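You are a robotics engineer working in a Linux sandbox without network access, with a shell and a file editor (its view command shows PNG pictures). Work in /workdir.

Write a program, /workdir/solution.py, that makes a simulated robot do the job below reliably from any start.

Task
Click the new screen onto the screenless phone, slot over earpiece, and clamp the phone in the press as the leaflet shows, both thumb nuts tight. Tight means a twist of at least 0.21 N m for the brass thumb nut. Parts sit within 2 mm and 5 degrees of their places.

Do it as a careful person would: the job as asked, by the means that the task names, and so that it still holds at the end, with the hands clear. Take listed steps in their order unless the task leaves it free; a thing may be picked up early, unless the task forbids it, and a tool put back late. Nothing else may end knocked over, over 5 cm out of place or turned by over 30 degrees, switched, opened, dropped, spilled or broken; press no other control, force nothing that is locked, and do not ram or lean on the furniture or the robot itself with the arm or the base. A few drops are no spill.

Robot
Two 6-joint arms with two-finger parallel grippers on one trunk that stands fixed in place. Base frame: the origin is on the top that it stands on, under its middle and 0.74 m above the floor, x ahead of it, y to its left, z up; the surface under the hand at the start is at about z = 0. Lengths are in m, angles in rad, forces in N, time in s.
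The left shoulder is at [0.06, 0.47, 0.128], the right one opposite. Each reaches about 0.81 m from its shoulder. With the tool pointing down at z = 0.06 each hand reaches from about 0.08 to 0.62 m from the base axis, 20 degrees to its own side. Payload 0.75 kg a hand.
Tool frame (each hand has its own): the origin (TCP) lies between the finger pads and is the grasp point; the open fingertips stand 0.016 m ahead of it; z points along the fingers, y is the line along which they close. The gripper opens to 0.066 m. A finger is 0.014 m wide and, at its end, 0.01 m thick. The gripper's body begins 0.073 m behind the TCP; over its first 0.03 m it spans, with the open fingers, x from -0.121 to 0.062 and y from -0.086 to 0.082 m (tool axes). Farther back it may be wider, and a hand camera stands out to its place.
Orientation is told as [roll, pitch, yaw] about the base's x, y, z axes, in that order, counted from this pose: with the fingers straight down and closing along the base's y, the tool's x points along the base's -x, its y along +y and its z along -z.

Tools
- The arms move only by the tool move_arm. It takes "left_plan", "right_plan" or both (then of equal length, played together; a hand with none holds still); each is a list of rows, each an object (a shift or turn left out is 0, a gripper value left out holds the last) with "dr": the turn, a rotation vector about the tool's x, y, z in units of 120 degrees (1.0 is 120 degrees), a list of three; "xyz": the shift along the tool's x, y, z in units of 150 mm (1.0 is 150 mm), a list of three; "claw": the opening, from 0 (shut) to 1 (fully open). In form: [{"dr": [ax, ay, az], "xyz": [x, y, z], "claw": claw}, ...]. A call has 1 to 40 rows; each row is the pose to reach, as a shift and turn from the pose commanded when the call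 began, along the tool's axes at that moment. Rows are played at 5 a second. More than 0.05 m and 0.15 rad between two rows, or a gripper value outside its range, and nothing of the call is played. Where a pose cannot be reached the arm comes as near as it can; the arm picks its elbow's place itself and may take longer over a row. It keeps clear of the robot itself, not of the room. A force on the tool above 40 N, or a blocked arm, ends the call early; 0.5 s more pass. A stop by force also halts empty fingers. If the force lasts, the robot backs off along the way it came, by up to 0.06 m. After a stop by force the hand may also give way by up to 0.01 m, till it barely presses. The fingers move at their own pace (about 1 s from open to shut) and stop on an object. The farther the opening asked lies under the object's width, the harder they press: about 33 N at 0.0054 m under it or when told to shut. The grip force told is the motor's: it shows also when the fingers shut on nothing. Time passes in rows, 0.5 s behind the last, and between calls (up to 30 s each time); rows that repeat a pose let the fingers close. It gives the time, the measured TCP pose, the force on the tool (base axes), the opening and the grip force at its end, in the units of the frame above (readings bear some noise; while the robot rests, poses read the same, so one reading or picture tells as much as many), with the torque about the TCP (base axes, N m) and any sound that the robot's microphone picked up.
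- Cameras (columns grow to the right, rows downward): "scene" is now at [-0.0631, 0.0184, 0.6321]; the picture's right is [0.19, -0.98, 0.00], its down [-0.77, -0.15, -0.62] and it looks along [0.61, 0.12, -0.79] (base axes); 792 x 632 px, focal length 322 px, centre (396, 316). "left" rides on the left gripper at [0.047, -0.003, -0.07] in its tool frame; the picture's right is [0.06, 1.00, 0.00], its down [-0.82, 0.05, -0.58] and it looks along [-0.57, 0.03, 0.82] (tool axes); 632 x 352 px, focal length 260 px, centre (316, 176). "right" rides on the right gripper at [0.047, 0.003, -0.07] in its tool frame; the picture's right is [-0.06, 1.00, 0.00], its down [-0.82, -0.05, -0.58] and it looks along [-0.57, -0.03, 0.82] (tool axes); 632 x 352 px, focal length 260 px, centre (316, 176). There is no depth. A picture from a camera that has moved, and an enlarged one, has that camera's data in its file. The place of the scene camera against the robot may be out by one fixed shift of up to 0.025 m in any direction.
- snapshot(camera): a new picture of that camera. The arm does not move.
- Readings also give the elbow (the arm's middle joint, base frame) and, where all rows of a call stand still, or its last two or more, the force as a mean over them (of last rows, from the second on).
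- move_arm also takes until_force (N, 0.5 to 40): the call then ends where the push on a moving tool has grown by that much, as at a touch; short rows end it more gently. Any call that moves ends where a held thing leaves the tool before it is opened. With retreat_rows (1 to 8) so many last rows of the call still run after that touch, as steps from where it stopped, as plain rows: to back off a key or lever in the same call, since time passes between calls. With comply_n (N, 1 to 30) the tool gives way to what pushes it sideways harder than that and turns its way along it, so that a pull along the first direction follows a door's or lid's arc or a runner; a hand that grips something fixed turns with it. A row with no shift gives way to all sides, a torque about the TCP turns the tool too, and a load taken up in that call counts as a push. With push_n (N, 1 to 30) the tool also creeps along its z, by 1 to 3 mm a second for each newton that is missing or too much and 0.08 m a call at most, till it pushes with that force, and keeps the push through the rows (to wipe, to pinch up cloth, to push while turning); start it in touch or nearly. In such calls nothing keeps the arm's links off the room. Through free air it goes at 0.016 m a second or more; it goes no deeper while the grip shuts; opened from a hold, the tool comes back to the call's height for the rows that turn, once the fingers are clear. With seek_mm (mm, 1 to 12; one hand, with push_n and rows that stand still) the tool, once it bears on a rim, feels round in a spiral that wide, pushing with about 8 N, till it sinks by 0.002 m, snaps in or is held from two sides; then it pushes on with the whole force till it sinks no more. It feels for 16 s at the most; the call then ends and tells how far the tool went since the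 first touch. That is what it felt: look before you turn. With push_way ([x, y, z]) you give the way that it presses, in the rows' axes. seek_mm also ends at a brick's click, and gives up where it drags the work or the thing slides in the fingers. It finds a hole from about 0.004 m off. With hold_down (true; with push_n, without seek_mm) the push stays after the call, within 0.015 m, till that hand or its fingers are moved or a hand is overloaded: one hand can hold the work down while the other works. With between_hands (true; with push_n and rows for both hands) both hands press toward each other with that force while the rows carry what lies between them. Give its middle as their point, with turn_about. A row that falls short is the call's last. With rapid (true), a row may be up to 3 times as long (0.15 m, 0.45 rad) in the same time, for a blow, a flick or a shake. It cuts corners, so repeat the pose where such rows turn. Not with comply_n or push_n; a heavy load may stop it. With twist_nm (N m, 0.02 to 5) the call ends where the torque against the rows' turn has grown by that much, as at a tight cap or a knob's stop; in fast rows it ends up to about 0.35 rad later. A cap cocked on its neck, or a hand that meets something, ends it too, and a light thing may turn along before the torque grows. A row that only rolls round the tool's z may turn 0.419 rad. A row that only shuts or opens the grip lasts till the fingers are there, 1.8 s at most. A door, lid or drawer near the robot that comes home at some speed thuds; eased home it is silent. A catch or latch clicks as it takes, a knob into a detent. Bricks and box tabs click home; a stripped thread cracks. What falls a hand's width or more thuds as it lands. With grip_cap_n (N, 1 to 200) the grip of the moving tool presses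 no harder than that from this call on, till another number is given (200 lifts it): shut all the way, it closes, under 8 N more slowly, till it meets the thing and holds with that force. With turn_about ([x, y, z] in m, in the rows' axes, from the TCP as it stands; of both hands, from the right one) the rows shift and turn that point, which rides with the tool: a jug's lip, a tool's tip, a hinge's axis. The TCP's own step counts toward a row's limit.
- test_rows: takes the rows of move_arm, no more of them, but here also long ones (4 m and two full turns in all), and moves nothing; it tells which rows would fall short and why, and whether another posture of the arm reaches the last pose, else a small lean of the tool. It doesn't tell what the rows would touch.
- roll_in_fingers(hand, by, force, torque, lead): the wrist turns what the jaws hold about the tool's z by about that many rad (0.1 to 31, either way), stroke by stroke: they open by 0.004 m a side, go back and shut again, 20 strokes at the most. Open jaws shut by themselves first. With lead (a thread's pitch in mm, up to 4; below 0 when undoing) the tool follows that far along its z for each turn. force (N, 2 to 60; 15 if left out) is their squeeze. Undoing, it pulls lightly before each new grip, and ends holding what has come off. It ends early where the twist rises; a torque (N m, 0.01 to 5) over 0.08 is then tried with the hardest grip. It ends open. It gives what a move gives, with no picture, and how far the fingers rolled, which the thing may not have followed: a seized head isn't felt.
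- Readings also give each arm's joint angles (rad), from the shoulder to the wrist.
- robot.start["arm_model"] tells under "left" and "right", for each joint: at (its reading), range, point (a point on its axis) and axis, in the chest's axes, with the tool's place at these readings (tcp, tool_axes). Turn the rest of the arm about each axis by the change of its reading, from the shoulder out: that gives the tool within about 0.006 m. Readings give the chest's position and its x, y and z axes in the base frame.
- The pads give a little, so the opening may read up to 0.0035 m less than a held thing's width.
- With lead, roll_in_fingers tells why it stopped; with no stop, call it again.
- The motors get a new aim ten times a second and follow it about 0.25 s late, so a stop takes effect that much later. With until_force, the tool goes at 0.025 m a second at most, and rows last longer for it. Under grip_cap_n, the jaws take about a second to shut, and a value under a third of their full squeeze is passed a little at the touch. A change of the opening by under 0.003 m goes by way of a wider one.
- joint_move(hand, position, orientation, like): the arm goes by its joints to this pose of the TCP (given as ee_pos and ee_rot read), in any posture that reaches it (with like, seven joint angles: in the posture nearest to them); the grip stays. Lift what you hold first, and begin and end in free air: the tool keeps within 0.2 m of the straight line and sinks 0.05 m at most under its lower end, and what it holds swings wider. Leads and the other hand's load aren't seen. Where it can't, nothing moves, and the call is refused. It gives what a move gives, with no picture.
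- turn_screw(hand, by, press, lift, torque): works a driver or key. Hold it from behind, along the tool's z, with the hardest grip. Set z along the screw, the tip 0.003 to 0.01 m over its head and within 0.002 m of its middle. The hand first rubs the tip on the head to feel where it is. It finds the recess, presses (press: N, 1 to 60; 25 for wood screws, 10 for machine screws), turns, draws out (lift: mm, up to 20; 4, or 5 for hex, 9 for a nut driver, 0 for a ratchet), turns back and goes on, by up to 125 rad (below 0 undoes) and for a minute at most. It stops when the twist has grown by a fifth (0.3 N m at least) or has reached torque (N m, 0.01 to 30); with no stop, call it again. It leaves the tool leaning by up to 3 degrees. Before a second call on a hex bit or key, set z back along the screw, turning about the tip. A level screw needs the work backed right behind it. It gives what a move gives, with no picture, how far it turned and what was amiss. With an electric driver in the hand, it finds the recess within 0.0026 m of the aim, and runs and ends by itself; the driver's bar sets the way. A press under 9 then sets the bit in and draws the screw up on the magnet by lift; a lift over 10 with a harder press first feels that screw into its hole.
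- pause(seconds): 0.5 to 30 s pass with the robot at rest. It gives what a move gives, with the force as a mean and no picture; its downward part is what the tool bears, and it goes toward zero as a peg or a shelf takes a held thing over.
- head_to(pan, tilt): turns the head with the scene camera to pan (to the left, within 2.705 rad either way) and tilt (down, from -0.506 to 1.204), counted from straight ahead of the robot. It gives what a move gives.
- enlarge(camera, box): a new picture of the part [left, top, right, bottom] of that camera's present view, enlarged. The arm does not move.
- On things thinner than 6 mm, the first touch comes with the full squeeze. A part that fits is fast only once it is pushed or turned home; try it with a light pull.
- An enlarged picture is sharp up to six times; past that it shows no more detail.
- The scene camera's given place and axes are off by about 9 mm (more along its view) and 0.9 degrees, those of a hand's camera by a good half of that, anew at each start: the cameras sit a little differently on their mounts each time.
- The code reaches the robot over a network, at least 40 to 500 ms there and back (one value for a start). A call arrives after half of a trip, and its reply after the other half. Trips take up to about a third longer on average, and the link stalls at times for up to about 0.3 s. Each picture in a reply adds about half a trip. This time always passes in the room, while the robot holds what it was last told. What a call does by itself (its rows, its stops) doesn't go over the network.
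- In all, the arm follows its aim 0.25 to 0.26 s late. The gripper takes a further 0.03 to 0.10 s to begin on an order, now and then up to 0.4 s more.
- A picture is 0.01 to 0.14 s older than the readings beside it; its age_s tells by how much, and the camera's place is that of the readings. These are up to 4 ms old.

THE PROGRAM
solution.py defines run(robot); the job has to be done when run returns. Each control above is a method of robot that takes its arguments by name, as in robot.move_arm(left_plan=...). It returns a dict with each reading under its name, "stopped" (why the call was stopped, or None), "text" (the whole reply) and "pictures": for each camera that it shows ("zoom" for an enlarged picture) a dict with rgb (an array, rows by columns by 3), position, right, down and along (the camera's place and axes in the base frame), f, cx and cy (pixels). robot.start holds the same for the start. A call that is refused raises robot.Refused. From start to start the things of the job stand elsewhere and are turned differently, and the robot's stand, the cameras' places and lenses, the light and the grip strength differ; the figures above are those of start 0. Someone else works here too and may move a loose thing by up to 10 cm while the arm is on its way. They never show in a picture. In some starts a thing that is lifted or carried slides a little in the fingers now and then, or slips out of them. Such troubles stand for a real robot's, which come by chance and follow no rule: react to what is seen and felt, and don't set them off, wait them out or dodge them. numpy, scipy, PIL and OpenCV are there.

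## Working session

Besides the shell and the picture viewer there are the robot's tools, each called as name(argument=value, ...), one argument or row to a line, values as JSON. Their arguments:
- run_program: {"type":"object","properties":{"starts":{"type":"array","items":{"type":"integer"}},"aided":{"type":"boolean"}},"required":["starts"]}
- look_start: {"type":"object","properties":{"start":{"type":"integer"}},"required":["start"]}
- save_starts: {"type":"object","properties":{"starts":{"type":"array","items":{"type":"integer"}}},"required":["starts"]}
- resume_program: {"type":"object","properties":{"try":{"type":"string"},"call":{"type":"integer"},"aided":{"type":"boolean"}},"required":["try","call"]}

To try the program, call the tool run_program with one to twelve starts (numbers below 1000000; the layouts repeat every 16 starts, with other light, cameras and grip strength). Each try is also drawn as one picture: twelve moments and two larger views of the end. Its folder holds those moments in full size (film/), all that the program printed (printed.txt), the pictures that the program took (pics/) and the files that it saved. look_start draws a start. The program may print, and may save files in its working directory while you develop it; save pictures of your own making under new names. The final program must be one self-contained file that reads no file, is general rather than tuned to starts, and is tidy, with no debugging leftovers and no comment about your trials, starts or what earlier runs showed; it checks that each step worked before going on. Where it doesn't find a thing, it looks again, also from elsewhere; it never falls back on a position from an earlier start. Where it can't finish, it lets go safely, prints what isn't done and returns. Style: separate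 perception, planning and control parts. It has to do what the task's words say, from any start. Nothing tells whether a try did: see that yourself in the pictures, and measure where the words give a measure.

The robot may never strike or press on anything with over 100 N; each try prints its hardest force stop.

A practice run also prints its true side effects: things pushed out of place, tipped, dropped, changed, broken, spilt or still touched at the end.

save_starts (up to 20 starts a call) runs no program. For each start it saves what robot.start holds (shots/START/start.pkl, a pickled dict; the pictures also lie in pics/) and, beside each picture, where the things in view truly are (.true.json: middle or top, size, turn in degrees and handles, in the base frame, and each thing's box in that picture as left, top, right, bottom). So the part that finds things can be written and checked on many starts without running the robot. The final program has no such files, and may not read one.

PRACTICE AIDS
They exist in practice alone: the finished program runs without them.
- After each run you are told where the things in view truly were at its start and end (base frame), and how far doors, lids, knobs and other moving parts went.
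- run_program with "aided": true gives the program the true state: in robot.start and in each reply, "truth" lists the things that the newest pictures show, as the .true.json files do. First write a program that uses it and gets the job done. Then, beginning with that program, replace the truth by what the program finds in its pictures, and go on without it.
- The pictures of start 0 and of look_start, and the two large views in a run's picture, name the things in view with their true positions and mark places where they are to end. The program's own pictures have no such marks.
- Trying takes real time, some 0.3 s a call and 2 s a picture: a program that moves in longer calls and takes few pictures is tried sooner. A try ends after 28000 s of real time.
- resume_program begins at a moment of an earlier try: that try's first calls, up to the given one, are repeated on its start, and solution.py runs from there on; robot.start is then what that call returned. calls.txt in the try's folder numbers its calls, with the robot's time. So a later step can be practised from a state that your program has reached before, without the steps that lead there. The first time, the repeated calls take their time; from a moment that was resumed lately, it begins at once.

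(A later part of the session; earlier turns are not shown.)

```bash
cd /workdir && ls && cat build.sh && wc -l src/*.py dev/*.py && cat src/a_head.py src/b_shapes.py
```

```text
build.sh
dev
pics
runs
shots
solution.py
src
start0
#!/bin/bash
# build.sh final | build.sh dev [RESUME tuple] [LAST] [experiment file]
cd /workdir
cat src/*.py > solution.py
if [ "$1" != final ]; then
  cat dev/debug.py >> solution.py
  echo "RESUME = ${2:-None}" >> solution.py; echo "LAST = ${3:-99}" >> solution.py
  [ -n "$4" ] && cat "$4" >> solution.py
fi
python3 -c "compile(open('/workdir/solution.py').read(),'s','exec')" && wc -l solution.py
   191 src/a_head.py
   144 src/b_shapes.py
   345 src/c_vision.py
   239 src/d_bench.py
   323 src/e_control.py
   150 src/f_plan.py
   350 src/g_job.py
    14 dev/base.py
   129 dev/debug.py
    42 dev/exp1.py
    21 dev/exp10.py
    34 dev/exp11.py
    27 dev/exp12.py
    29 dev/exp13.py
    26 dev/exp14.py
    22 dev/exp15.py
    34 dev/exp2.py
    12 dev/exp3.py
     9 dev/exp4.py
    21 dev/exp5.py
    19 dev/exp6.py
    14 dev/exp7.py
    31 dev/exp8.py
    15 dev/exp9.py
    12 dev/fingers_dev.py
    27 dev/kin.py
    19 dev/mont.py
    29 dev/parfit.py
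    38 dev/plan_all.py
    64 dev/shapes_dev.py
    24 dev/util.py
  2454 total
"""Fit a new screen to a phone and clamp it in the screen press.

The program has four parts: geometry (poses and the shapes of the things),
perception (finding those shapes in pictures), control (moving the soft arms
precisely) and planning (grasps and the steps of the leaflet).
"""
import re
from collections import namedtuple
from itertools import product

import cv2
import numpy as np
from scipy.spatial import ConvexHull
from scipy.spatial.transform import Rotation

MM = 1e-3
DEG = np.pi / 180


# =============================================================================
# Geometry
# =============================================================================

def pose(position=(0, 0, 0), turn=(0, 0, 0)):
    """A 4 x 4 pose from a position and a rotation vector."""
    T = np.eye(4)
    T[:3, :3] = cv2.Rodrigues(np.array(turn, float))[0]
    T[:3, 3] = position
    return T


def inv(T):
    out = np.eye(4)
    out[:3, :3] = T[:3, :3].T
    out[:3, 3] = -T[:3, :3].T @ T[:3, 3]
    return out


def between(A, B):
    """Shift and turn (six numbers) from pose A to pose B, in A's axes."""
    D = inv(A) @ B
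    return np.r_[D[:3, 3], Rotation.from_matrix(D[:3, :3]).as_rotvec()]


def moved(T, step):
    """The pose T after a shift and turn in its own axes."""
    return T @ pose(step[:3], step[3:])


def shifted(T, shift):
    """The pose T after a shift in the base's axes."""
    return pose(shift) @ T


def raised(T, height):
    return shifted(T, (0, 0, height))


def apply(T, points):
    return np.asarray(points, float) @ T[:3, :3].T + T[:3, 3]


def flat(x, y, z, yaw):
    return pose((x, y, z), (0, 0, yaw))


def yaw_of(T):
    return np.arctan2(T[1, 0], T[0, 0])


def tilt_of(T):
    return np.arccos(np.clip(T[2, 2], -1, 1))


def wrap(angle):
    return (angle + np.pi) % (2 * np.pi) - np.pi


def norm(v):
    return float(np.linalg.norm(v))


def spread(xy, z, tilt, yaw):
    """Standard deviations of a pose, given in mm and degrees."""
    return np.array([xy * MM, xy * MM, z * MM, tilt * DEG, tilt * DEG, yaw * DEG])


ANY = (0, 0, 0)
LIGHTER = (0.58, 0.58, 0.58)
DARKER = (-0.58, -0.58, -0.58)
BLUER = (-0.7, 0, 0.7)
LESS_RED = (-0.8, 0.6, 0)
REDDER = (1, 0, 0)


class Shape:
    """What a camera can see of a thing. Sizes are given in mm and kept in m.

    Edges are points with a tangent. Their contrast is the change of colour
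    from the left of the tangent to its right, or ANY. Rods are upright
    cylinders, whose outline depends on the view. Solids hide what is behind
    them. Patches (class, weight, x0, x1, y0, y1) tell the colours from above.
    """

    def __init__(self, length=0.0, width=0.0, top=0.0, symmetry=np.pi):
        self.length, self.width, self.top = length * MM, width * MM, top * MM
        self.symmetry = symmetry
        self.edges = np.zeros((0, 10))
        self.rods = []
        self.solids = []
        self.corners = []
        self.patches = []

    def _add(self, points, tangents, contrast, weight):
        rest = np.tile(np.r_[contrast, weight], (len(points), 1))
        self.edges = np.vstack([self.edges, np.c_[points * MM, tangents, rest]])

    def line(self, a, b, count, contrast=ANY, weight=1.0):
        a, b = np.array(a, float), np.array(b, float)
        t = (np.arange(count) + 0.8) / (count + 0.6)
        self._add(a + t[:, None] * (b - a), np.tile((b - a) / norm(b - a), (count, 1)), contrast, weight)

    def ring(self, x, y, z, radius, count, contrast=ANY, weight=1.0, start=0.0, sweep=2 * np.pi):
        a = start + sweep * (np.arange(count) + 0.5) / count
        points = np.c_[x + radius * np.cos(a), y + radius * np.sin(a), np.full(count, z)]
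        self._add(points, np.c_[-np.sin(a), np.cos(a), np.zeros(count)], contrast, weight)

    def frame(self, x0, x1, y0, y1, z, counts, contrast=ANY, weight=1.0, corner=0.0):
        """A level rectangle, with round corners if their radius is given."""
        c = corner
        self.line((x0 + c, y0, z), (x1 - c, y0, z), counts[0], contrast, weight)
        self.line((x1, y0 + c, z), (x1, y1 - c, z), counts[1], contrast, weight)
        self.line((x1 - c, y1, z), (x0 + c, y1, z), counts[0], contrast, weight)
        self.line((x0, y1 - c, z), (x0, y0 + c, z), counts[1], contrast, weight)
        if c:
            for k, (x, y) in enumerate([(x1 - c, y1 - c), (x0 + c, y1 - c), (x0 + c, y0 + c), (x1 - c, y0 + c)]):
                self.ring(x, y, z, c, 3, contrast, weight, k * np.pi / 2, np.pi / 2)

    def rod(self, x, y, z0, z1, radius, count, weight=1.0):
        self.rods.append((x * MM, y * MM, z0 * MM, z1 * MM, radius * MM, count, weight))

    def hull(self, points):
        self.corners.append(np.array(points, float) * MM)
        self.solids.append(np.unique(ConvexHull(self.corners[-1]).equations.round(7), axis=0))

    def block(self, x0, x1, y0, y1, z0, z1, corner=0.0):
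        c = 0.6 * corner
        outline = [(x, y) for x in (x0 + c, x1 - c) for y in (y0, y1)]
        outline += [(x, y) for x in (x0, x1) for y in (y0 + c, y1 - c)]
        self.hull([(x, y, z) for x, y in outline for z in (z0, z1)])

    def drum(self, x, y, z0, z1, radius):
        angles = np.arange(16) * np.pi / 8
        self.hull([(x + radius * np.cos(a), y + radius * np.sin(a), z) for a in angles for z in (z0, z1)])

    def edges_from(self, eye):
        """All edges, with the rods' outlines as seen from a point."""
        parts = [self.edges]
        for x, y, z0, z1, radius, count, weight in self.rods:
            bearing = np.arctan2(eye[1] - y, eye[0] - x)
            half = np.arccos(min(1.0, radius / max(np.hypot(eye[0] - x, eye[1] - y), 1e-6)))
            for a in (bearing - half, bearing + half):
                rows = np.tile([x + radius * np.cos(a), y + radius * np.sin(a), 0, 0, 0, 1, *ANY, weight], (count, 1))
                rows[:, 2] = z0 + (z1 - z0) * (np.arange(count) + 0.5) / count
                parts.append(rows)
        return np.vstack(parts)


class Body:
    """A shape (or a camera) with its pose, which may ride on another body."""

    def __init__(self, name, shape=None, local=None, parent=None):
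        self.name, self.shape, self.parent = name, shape, parent
        self.local = np.eye(4) if local is None else local

    @property
    def world(self):
        return self.local if self.parent is None else self.parent.world @ self.local

    def attach(self, parent):
        world = self.world
        self.parent = parent
        self.put(world)

    def put(self, world):
        self.local = world if self.parent is None else inv(self.parent.world) @ world

    def rides_on(self, other):
        return self is other or (self.parent is not None and self.parent.rides_on(other))


STUD_X, STUD_TOP, RIB_TOP = 84 * MM, 61 * MM, 14 * MM
THREAD_LEAD = 1.25 * MM / (2 * np.pi)
FINGER_TIP = np.array([4.0, 0, 15.8]) * MM
FULL_GAP = 66 * MM


def surround(colour, half_length, half_width, weight):
    """Patches that ask for another colour all round a rectangle."""
    x, y = half_length, half_width
    boxes = [(-x, x, y + 5, y + 9), (-x, x, -y - 9, -y - 5), (x + 5, x + 9, -y, y), (-x - 9, -x - 5, -y, y)]
    return [(colour, -weight / 4, *box) for box in boxes]


def press_shape():
    x, y = 111.65, 45.25
    s = Shape(2 * x, 2 * y, 14)
    s.frame(-x, x, -y, y, 13.3, (30, 14))
    s.frame(-x, x, -y, y, 0.5, (14, 6), weight=0.3)
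    s.block(-x, x, -y, y, 0, 13.3)
    for k in (-1, 1):
        s.line((k * 133.5, -11.7, 5.5), (k * 133.5, 11.7, 5.5), 5)
        for j in (-1, 1):
            s.line((k * x, j * 11.7, 5.5), (k * 133.5, j * 11.7, 5.5), 4)
        s.ring(k * 124, 0, 8.8, 4.5, 10, weight=0.5)
        s.block(k * x, k * 133.5, -11.7, 11.7, 0, 5.4)
        s.rod(k * 84, 0, 15, 58.8, 3.9, 16)
        s.ring(k * 84, 0, 13.8, 3.9, 12)
        s.ring(k * 84, 0, 43.6, 3.9, 12, weight=0.5)
        s.ring(k * 84, 0, 60.8, 2.9, 12)
        s.drum(k * 84, 0, 13.8, 58.8, 3.9)
    s.patches = [('grey', 1, -108, 108, -42, 42)] + surround('grey', 111, 45, 0.9)
    return s


def mould_shape():
    x, y, floor, wall = 96.9, 25.9, 7.7, 11.8
    s = Shape(2 * x, 2 * y, 8)
    s.block(-x, x, -y, y, 0, floor)
    for k in (-1, 1):
        s.ring(k * 84, 0, floor, 4.87, 16)
        for z, weight in ((floor, 1), (0.2, 0.4)):
            s.line((k * x, -y, z), (k * x, y, z), 10, weight=weight)
            s.line((-48.8, k * y, z), (48.8, k * y, z), 18, weight=weight)
            for j in (-1, 1):
                s.line((k * 65.7, j * y, z), (k * x, j * y, z), 6, weight=weight)
        for end in (64, 65.7):
            s.line((k * end, -30, wall), (k * end, 30, wall), 8, weight=0.5)
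        s.block(k * 48.8, k * 65.7, -32.8, 32.8, 0, floor)
        s.block(k * 64, k * 65.7, -32.8, 32.8, 0, wall)
        for j in (-1, 1):
            s.line((k * 48.8, j * 32.8, wall), (k * 65.7, j * 32.8, wall), 4)
            s.line((k * 48.8, j * 32.8, 0.2), (k * 65.7, j * 32.8, 0.2), 4, weight=0.4)
            s.line((k * 48.8, j * 31, wall), (k * 64, j * 31, wall), 3, weight=0.4)
            s.line((k * 48.8, j * y, floor), (k * 48.8, j * 30, floor), 2)
            s.block(k * 48.8, k * 65.7, j * 31, j * 32.8, 0, wall)
    s.patches = [('green', 1, -94, 94, -22, 22)] + surround('green', 97, 29, 0.5)
    return s


def slab_shape(x, y, top, colour):
    """The pad or the plate: a slab with a hole for each stud."""
    s = Shape(2 * x, 2 * y, top)
    s.frame(-x, x, -y, y, top - 0.3, (32, 12))
    s.frame(-x, x, -y, y, 0.25, (24, 8), weight=0.4)
    s.block(-x, x, -y, y, 0, top - 0.3)
    for k in (-1, 1):
        s.ring(k * 84, 0, top - 0.3, 4.85, 16)
    s.patches = [(colour, 1, 3 - x, x - 3, 3 - y, y - 3)] + surround(colour, x, y + 3, 0.8)
    return s


def phone_shape():
    """The open phone, with its earpiece toward -x."""
    x, y, floor = 62.45, 29.42, 5.5
    s = Shape(2 * x, 2 * y, floor, symmetry=2 * np.pi)
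    s.frame(-x, x, -y, y, 6.7, (18, 8), LESS_RED, 0.5, corner=7.9)
    s.frame(-58.67, 58.67, -25.58, 25.58, floor, (18, 8), DARKER, 0.7, corner=4.7)
    s.frame(-22.05, 46.1, -20, 20, floor, (16, 10), LIGHTER)
    s.frame(-44.1, -30.1, -14, 14, floor, (4, 8), BLUER)
    s.frame(-56.1, -51.1, -8, 8, floor, (1, 4), LIGHTER)
    s.ring(-53.6, 15, floor, 2.3, 8, LIGHTER)
    s.block(-x, x, -y, y, 0, floor, corner=7.9)
    s.patches = [('brass', 0.6, -42, -32, -12, 12), ('dim', 0.4, -19, 43, -17, 17), ('brass', -0.5, -24, 50, -22, 22),
                 ('brass', -0.3, -58, -50, -20, 20), ('dark', -0.2, -28, -25, -20, 20), ('dark', -0.2, 49, 55, -20, 20)]
    return s


def screen_shape():
    """The screen, with its slot toward -x."""
    x, y, top = 61, 28.13, 2
    s = Shape(2 * x, 2 * y, top, symmetry=2 * np.pi)
    s.frame(-x, x, -y, y, top, (18, 10), DARKER, 0.7, corner=7)
    s.frame(-45.76, 45.76, -25.3, 25.3, top, (20, 12), LIGHTER)
    s.frame(47.8, 57.7, -26.8, -15, top, (3, 3), REDDER)
    s.frame(-54.75, -51.9, -5.5, 5.5, top, (0, 3), LIGHTER)
    s.ring(-53.3, 14.9, top, 1.57, 6, LIGHTER)
    s.block(-x, x, -y, y, 0, top, corner=7)
    s.patches = [('dim', 0.35, -42, 42, -22, 22), ('white', 0.2, -58, -49, -24, -10), ('white', 0.2, 49, 58, -8, 24),
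                 ('green', 0.25, 50, 56, -24, -16), ('green', -0.3, -58, 44, -24, 24), ('white', -0.2, -42, 42, -22, 22)]
    return s


def nut_shape():
    s = Shape(30, 30, 16, symmetry=0)
    s.ring(0, 0, 15.55, 15, 40)
    s.ring(0, 0, 15.55, 4.35, 16)
    s.ring(0, 0, 4.2, 15, 32, weight=0.6)
    s.rod(0, 0, 5, 14.5, 15, 4, 0.5)
    s.drum(0, 0, 4.2, 15.55, 15)
    s.patches = [('brass', 1, -10, 10, -10, 10)] + surround('brass', 15, 15, 0.7)
    return s


def finger_shape(k):
    """The finger on the tool's side k (1 or -1), in the tool's axes with the gripper shut."""
    s = Shape()
    s.line((8, -k * 0.13, 15.85), (-0.84, -k * 0.2, 15.72), 10)
    s.line((-0.84, -k * 0.2, 15.72), (-18.88, k * 4.73, -35), 30)
    s.line((8.82, k * 2.0, 15.84), (16.1, k * 17.4, -20), 30)
    s.line((2.4, k * 1.9, -1.3), (7.16, k * 4.15, -25), 12)
    return s


def blade_shape(k):
    """The room that a finger takes, a little widened."""
    s = Shape()
    s.hull([(x, k * y, z) for x, y, z in [(-1.5, -0.8, 16.5), (9.6, -0.8, 16.5), (-1.5, 2.8, 16.5), (9.6, 2.8, 16.5),
                                         (-27, 6, -55), (-27, 28, -55), (24, 6, -55), (24, 30, -55),
                                         (18, 20, -22), (-15, 20, -22)]])
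    s.block(10, 27, k * 3, k * 27, -55, -30)
    s.block(-30, 28, k * 3, k * 45, -75, -55)
    return s


def gripper_shape():
    """The room that the gripper's body takes: rail, housing, camera and wrist."""
    s = Shape()
    s.block(-30, 30, -86, 86, -105, -73)
    s.block(-121, -30, -30, 30, -150, -73)
    s.hull([(x, y, z) for x, z in [(30, -82), (64, -58), (77, -77), (43, -101)] for y in (-22, 22)])
    s.block(-40, 40, -45, 45, -240, -105)
    return s
```

```bash
cd /workdir && cat src/c_vision.py
```

```text
# =============================================================================
# Perception
# =============================================================================

def ramp(x, low, high):
    return np.clip((x - low) / (high - low), 0, 1)


class View:
    """One picture and the camera body that took it."""

    def __init__(self, picture, camera):
        self.camera = camera
        self.rgb = np.ascontiguousarray(picture['rgb'][:, :, :3], np.float32)
        self.f = float(picture['f'])
        self.centre = np.array([picture['cx'], picture['cy']], float) - 0.5
        self.size = np.array(self.rgb.shape[1::-1])
        self._maps = {}

    def project(self, points):
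        local = apply(inv(self.camera.world), points)
        depth = np.maximum(local[..., 2], 1e-3)
        return self.centre + self.f * local[..., :2] / depth[..., None], local

    def inside(self, pixels, margin=3):
        return np.all((pixels >= margin) & (pixels <= self.size - 1 - margin), axis=-1)

    def smooth(self, sigma):
        if sigma not in self._maps:
            self._maps[sigma] = cv2.GaussianBlur(self.rgb, (0, 0), sigma)
        return self._maps[sigma]

    def colour(self, name):
        """How much each pixel (0 to 1) belongs to a colour class."""
        if name not in self._maps:
            r, g, b = np.moveaxis(self.smooth(0.7), 2, 0) + 6
            value = np.maximum(np.maximum(r, g), b)
            light = max(np.percentile(value, 85), 120)
            warmth = (r - b) / value
            if name == 'green':
                out = ramp((g - r) / g, 0.15, 0.3) * ramp((g - b) / g, 0.03, 0.12)
            elif name == 'red':
                out = ramp((r - g) / r, 0.47, 0.57)
            elif name == 'brass':
                out = ramp((g - b) / g, 0.32, 0.44) * ramp((r - g) / r, 0.55, 0.47) * ramp((r - g) / r, -0.15, -0.05)
            elif name == 'dark':
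                out = ramp(value / light, 0.46, 0.24) * ramp(np.abs(warmth), 0.5, 0.35)
            elif name == 'dim':
                out = ramp(value / light, 0.75, 0.5) * ramp(np.abs(warmth), 0.5, 0.35)
            elif name == 'white':
                out = ramp(np.minimum(g, b) / light, 0.55, 0.8)
            else:
                usual = np.percentile(warmth[value > 0.6 * light], 75)
                out = ramp(usual - warmth, 0.06, 0.12) * ramp(value / light, 0.35, 0.45) * ramp((g - r) / g, 0.25, 0.15)
            self._maps[name] = out.astype(np.float32)
        return self._maps[name]

    def ridges(self):
        """Edge strength (0 to 1) for eight directions of the edge's normal."""
        if 'ridges' not in self._maps:
            image = self.smooth(1.0)
            scale = 8 * (image.mean(axis=2, keepdims=True) + 40)
            gx, gy = cv2.Sobel(image, -1, 1, 0) / scale, cv2.Sobel(image, -1, 0, 1) / scale
            xx, xy, yy = (gx * gx).sum(2), (gx * gy).sum(2), (gy * gy).sum(2)
            maps = []
            for a in np.arange(8) * np.pi / 8:
                across = np.maximum(xx * np.cos(a) ** 2 + 2 * xy * np.cos(a) * np.sin(a) + yy * np.sin(a) ** 2, 0)
                strength = np.maximum(np.sqrt(across) - 1.5 * np.sqrt(np.maximum(xx + yy - across, 0)) - 0.008, 0)
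                maps.append((strength / (strength + 0.03)).astype(np.float32))
            self._maps['ridges'] = maps
        return self._maps['ridges']


def hidden(points, eye, bodies):
    """Which of the points the bodies' solids hide from the eye."""
    out = np.zeros(len(points), bool)
    for body in bodies:
        T = inv(body.world)
        start, end = apply(T, points), apply(T, eye)
        for planes in body.shape.solids:
            a = start @ planes[:, :3].T + planes[:, 3] + 0.12 * MM
            b = planes[:, :3] @ end + planes[:, 3] + 0.12 * MM
            if np.all(b < 0):
                continue
            cross = a / np.where(np.abs(a - b) < 1e-12, 1e-12, a - b)
            enter = np.where(a > 0, np.where(b > 0, 2.0, cross), 0.0).max(axis=1)
            leave = np.where((a <= 0) & (b > 0), cross, 1.0).min(axis=1)
            out |= enter < leave
    return out


class Sight:
    """The edges of one body that one view should show."""

    def __init__(self, view, body, blockers):
        self.view, self.body = view, body
        eye = view.camera.world[:3, 3]
        edges = body.shape.edges_from(apply(inv(body.world), eye))
        points = apply(body.world, edges[:, :3])
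        pixels, local = view.project(points)
        keep = np.flatnonzero(view.inside(pixels) & (local[:, 2] > 0.01))
        self.index = keep[~hidden(points[keep], eye, set(blockers) | {body})]
        self.edges = edges[self.index]
        self.found = np.zeros((len(self.index), 2))
        self.trust = np.zeros(len(self.index))
        self.update()

    def update(self):
        T = self.body.world
        self.points = apply(T, self.edges[:, :3])
        self.pixels, local = self.view.project(self.points)
        ahead = self.view.project(self.points + 1e-4 * self.edges[:, 3:6] @ T[:3, :3].T)[0] - self.pixels
        self.tangent = ahead / np.maximum(np.linalg.norm(ahead, axis=1, keepdims=True), 1e-9)
        self.normal = np.c_[-self.tangent[:, 1], self.tangent[:, 0]]
        self.per_mm = self.view.f * MM / np.maximum(local[:, 2], 0.01)

    def measure(self, reach):
        """Look across each edge, up to reach (mm), for the nearest clear step in colour."""
        if not len(self.edges):
            return
        window = np.maximum(reach * self.per_mm, 1.5)
        step = max(0.5, window.max() / 24)
        offsets = step * np.arange(-int(window.max() / step) - 3, int(window.max() / step) + 4)
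        image = self.view.smooth(0.6 if step < 1 else 1.2)
        across = self.pixels[:, None] + offsets[None, :, None] * self.normal[:, None]
        strips = []
        for along in (-1.5, 0.0, 1.5):
            at = (across + along * self.tangent[:, None]).astype(np.float32)
            strips.append(cv2.remap(image, at[..., 0], at[..., 1], cv2.INTER_CUBIC, borderMode=cv2.BORDER_REPLICATE))
        profile = sum(strips) / 3
        slope = np.gradient(profile, step, axis=1)
        contrast = self.edges[:, 6:9]
        strength = np.where(contrast.any(axis=1)[:, None], np.einsum('nlc,nc->nl', slope, contrast),
                            np.linalg.norm(slope, axis=2))
        askew = np.linalg.norm(strips[2] - strips[0], axis=2) / 3
        clear = np.maximum(strength - askew - 1.5, 0) / (profile.mean(axis=2) + 40)
        clear = clear / (clear + 0.04)
        peak = np.zeros(strength.shape, bool)
        peak[:, 1:-1] = (strength[:, 1:-1] >= strength[:, :-2]) & (strength[:, 1:-1] > strength[:, 2:])
        peak &= (np.abs(offsets) <= window[:, None]) & self.view.inside(across, 1)
        worth = peak * clear * np.exp(-(offsets / window[:, None]) ** 2)
        rows, best = np.arange(len(worth)), np.clip(worth.argmax(axis=1), 1, len(offsets) - 2)
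        before, middle, after = (strength[rows, best + k] for k in (-1, 0, 1))
        fine = np.clip(0.5 * (before - after) / np.minimum(before - 2 * middle + after, -1e-6), -0.5, 0.5)
        self.found = self.pixels + (offsets[best] + fine * step)[:, None] * self.normal
        self.trust = np.where(worth[rows, best] > 0.05, clear[rows, best], 0.0)

    def misses(self):
        return np.einsum('ni,ni->n', self.found - self.pixels, self.normal)

    def agreement(self):
        """The share of the expected edges that the picture shows in their place."""
        if len(self.edges) < 8:
            return 0.0
        good = (self.trust > 0) & (np.abs(self.misses()) < np.maximum(0.9, 0.35 * self.per_mm))
        return float(np.average(good, weights=self.edges[:, 9]))


def image_motion(view, body, points, free):
    """How the points' pixels move with each free body's six pose numbers."""
    camera = view.camera.world
    local = apply(inv(camera), points)
    depth = np.maximum(local[:, 2], 0.01)
    lens = np.zeros((len(points), 2, 3))
    lens[:, 0, 0] = lens[:, 1, 1] = view.f / depth
    lens[:, :, 2] = -view.f * local[:, :2] / depth[:, None] ** 2
    lens = lens @ camera[:3, :3].T
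    J = np.zeros((len(points), 2, 6 * len(free)))
    for k, mover in enumerate(free):
        sign = int(body.rides_on(mover)) - int(view.camera.rides_on(mover))
        if sign:
            T = mover.world
            J[:, :, 6 * k:6 * k + 3] = sign * lens @ T[:3, :3]
            J[:, :, 6 * k + 3:6 * k + 6] = sign * np.cross((points - T[:3, 3])[:, None], lens) @ T[:3, :3]
    return J


class Fit:
    """Moves free bodies until their shapes lie on the pictures.

    pairs lists (view, body); free maps a body to the spread of its pose about
    where it is now; blockers are the bodies that may hide edges.
    """

    def __init__(self, pairs, free, blockers):
        self.pairs, self.free, self.blockers = pairs, list(free), blockers
        self.start = [body.local.copy() for body in self.free]
        self.sigma = np.concatenate([free[body] for body in self.free])
        self.sights = []

    def offset(self):
        return np.concatenate([between(T, body.local) for T, body in zip(self.start, self.free)])

    def step(self, change):
        for k, body in enumerate(self.free):
            body.local = moved(body.local, change[6 * k:6 * k + 6])

    def undo(self):
        for T, body in zip(self.start, self.free):
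            body.local = T.copy()

    def look(self):
        self.sights = [Sight(view, body, self.blockers) for view, body in self.pairs]
        return self.sights

    def search(self, blurs=(5.0, 2.5, 1.2), trials=3000):
        """A random search over blurred edge and colour maps (blurs in mm), for poses that are far off."""
        rng = np.random.default_rng(0)
        width = None
        for blur in blurs:
            terms = [term for sight in self.look() for term in self._search_terms(sight, blur)]
            if not terms:
                break
            stiffness = sum(np.einsum('nia,nib->ab', J, J) / scale ** 2 for _, _, J, _, _, scale in terms)
            stiffness /= sum(len(term[1]) for term in terms)
            for reach, count in ((width, 2 * trials), (blur, trials)):
                precision = np.diag(self.sigma ** -2.0) + (stiffness / reach ** 2 if reach else 0)
                root = np.linalg.cholesky(np.linalg.inv(precision))
                if reach == width:
                    best = np.zeros(len(self.sigma))
                changes = best + np.vstack([0 * best, rng.standard_normal((count, len(best))) @ root.T])
                score = -0.006 * (((changes + self.offset()) / self.sigma) ** 2).sum(axis=1)
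                score += self._search_score(terms, changes.astype(np.float32))
                best = changes[score.argmax()]
            self.step(best)
            width = blur * 1.1
        return self

    def _search_terms(self, sight, blur):
        view, body = sight.view, sight.body
        if len(sight.edges) < 6:
            return
        scale = float(np.median(sight.per_mm))
        shrink = max(1, int(blur * scale / 2))
        sigma = max(0.6 * blur * scale / shrink, 0.6)

        def soften(image, grow):
            if grow:
                image = cv2.dilate(image, np.ones((2 * int(0.4 * blur * scale) + 1,) * 2, np.uint8))
            small = cv2.resize(image, None, fx=1 / shrink, fy=1 / shrink, interpolation=cv2.INTER_AREA)
            return cv2.GaussianBlur(small, (0, 0), sigma)

        def term(maps, layer, points, weights):
            pixels = (view.project(points)[0] + 0.5) / shrink
            return maps, pixels, image_motion(view, body, points, self.free) / shrink, layer, weights, scale / shrink

        some = slice(None, None, max(1, len(sight.edges) // 120))
        layer = np.round(np.arctan2(sight.normal[some, 1], sight.normal[some, 0]) * 8 / np.pi).astype(int) % 8
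        weights = sight.edges[some, 9]
        yield term(np.array([soften(m, True) for m in view.ridges()]), layer, sight.points[some], weights / weights.sum())
        for name, weight, x0, x1, y0, y1 in body.shape.patches:
            grid = np.array([(x * MM, y * MM, body.shape.top) for x in np.linspace(x0, x1, 7) for y in np.linspace(y0, y1, 3)])
            points = apply(body.world, grid)
            others = [b for b in self.blockers if b is not body]
            points = points[view.inside(view.project(points)[0]) & ~hidden(points, view.camera.world[:3, 3], others)]
            if len(points):
                yield term(soften(view.colour(name), False)[None], 0, points, np.full(len(points), 0.6 * weight / len(grid)))

    @staticmethod
    def _search_score(terms, changes):
        score = 0
        for maps, pixels, J, layer, weights, _ in terms:
            at = (pixels.reshape(-1) + changes @ J.reshape(-1, J.shape[2]).T.astype(np.float32)).astype(int)
            u, v = np.clip(at[:, 0::2], 0, maps.shape[2] - 1), np.clip(at[:, 1::2], 0, maps.shape[1] - 1)
            score = score + maps[layer, v, u] @ weights
        return score

    def refine(self, reaches=(3.0, 2.0, 1.2, 0.8, 0.5, 0.5)):
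        """Robust least squares on the edges, in ever narrower windows (mm)."""
        for k, reach in enumerate(reaches):
            if k in (0, len(reaches) - 2):
                self.look()
            for sight in self.sights:
                sight.measure(reach)
            for _ in range(3):
                H, g = np.diag(self.sigma ** -2.0), -self.offset() / self.sigma ** 2
                for sight in self.sights:
                    J = np.einsum('ni,nia->na', sight.normal, image_motion(sight.view, sight.body, sight.points, self.free))
                    miss, weight = sight.misses(), self.weights(sight, reach)
                    H, g = H + J.T @ (J * weight[:, None]), g + J.T @ (weight * miss)
                self.step(np.linalg.solve(H, g))
                for sight in self.sights:
                    sight.update()
        return self

    @staticmethod
    def weights(sight, reach):
        soft = np.maximum(0.35 * reach * sight.per_mm, 0.45)
        noise = 0.5 ** 2 + (0.2 * sight.per_mm) ** 2
        return sight.trust * sight.edges[:, 9] / noise / (1 + (sight.misses() / soft) ** 2)

    def agreement(self, body=None, view=None):
        """The worst agreement among the sights of this body or view that show enough."""
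        shares = [s.agreement() for s in self.sights
                  if body in (None, s.body) and view in (None, s.view) and len(s.edges) >= 8]
        return min(shares, default=0.0)

    def overall(self, view, bodies):
        """The agreement of all that a view should show of these bodies, or None if that is too little."""
        sights = [s for s in self.sights if s.view is view and s.body in bodies]
        counts = [len(s.edges) * (len(s.edges) >= 8) for s in sights]
        return float(np.average([s.agreement() for s in sights], weights=counts)) if sum(counts) >= 25 else None


def candidates(view, shape, height, area, count=3):
    """The best places (score, pose) for a shape that lies flat in an area (x0, x1, y0, y1), by its colours."""
    cell = 3 * MM if shape.length > 0.05 else 1.5 * MM
    margin = int((shape.length / 2 + 15 * MM) / cell)
    corners = np.array([(x, y) for x in area[:2] for y in area[2:]])
    lens = np.array([[view.f, 0, view.centre[0]], [0, view.f, view.centre[1]], [0, 0, 1]]) @ inv(view.camera.world)[:3]
    found = []
    for yaw in np.arange(0, max(shape.symmetry, DEG), 5 * DEG):
        plane = flat(0, 0, height + shape.top, yaw)
        low, high = (corners @ plane[:2, :2]).min(axis=0), (corners @ plane[:2, :2]).max(axis=0)
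        n, m = ((high - low) / cell).astype(int) + 1
        grid = np.array([[0, cell, low[0] - margin * cell], [cell, 0, low[1] - margin * cell], [0, 0, 0], [0, 0, 1]])
        sums = {name: cv2.integral(cv2.warpPerspective(view.colour(name), lens @ plane @ grid, (m + 2 * margin, n + 2 * margin),
                                                       flags=cv2.INTER_LINEAR | cv2.WARP_INVERSE_MAP))
                for name in {patch[0] for patch in shape.patches}}
        i, j = np.mgrid[:n, :m].reshape(2, -1)
        score = np.ones(len(i))
        for name, weight, *box in shape.patches:
            i0, i1, j0, j1 = np.round(np.array(box) * MM / cell).astype(int) + margin + (0, 1, 0, 1)
            S = sums[name]
            if len(i) == n * m:
                total = (S[i1:i1 + n, j1:j1 + m] - S[i0:i0 + n, j1:j1 + m] - S[i1:i1 + n, j0:j0 + m] + S[i0:i0 + n, j0:j0 + m]).ravel()
                keep = total > 0.3 * (i1 - i0) * (j1 - j0)
                i, j, score, total = i[keep], j[keep], score[keep], total[keep]
            else:
                total = S[i + i1, j + j1] - S[i + i0, j + j1] - S[i + i1, j + j0] + S[i + i0, j + j0]
            mean = np.clip(total / ((i1 - i0) * (j1 - j0)), 0, 1)
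            score *= (0.04 + 0.96 * (mean if weight > 0 else 1 - mean)) ** abs(weight)
        ground = (low + cell * np.c_[i, j]) @ plane[:2, :2].T
        score[((ground < area[0::2]) | (ground > area[1::2])).any(axis=1)] = 0
        for _ in range(count if len(i) else 0):
            k = score.argmax()
            found.append((float(score[k]), flat(*ground[k], height, yaw)))
            score[np.hypot(i - i[k], j - j[k]) < 0.7 * shape.width / cell] = 0
    best = []
    for score, T in sorted(found, key=lambda item: -item[0]):
        if len(best) < count and score > 0.1 and all(norm(T[:3, 3] - other[:3, 3]) > 0.7 * shape.width for _, other in best):
            best.append((score, T))
    return best
```

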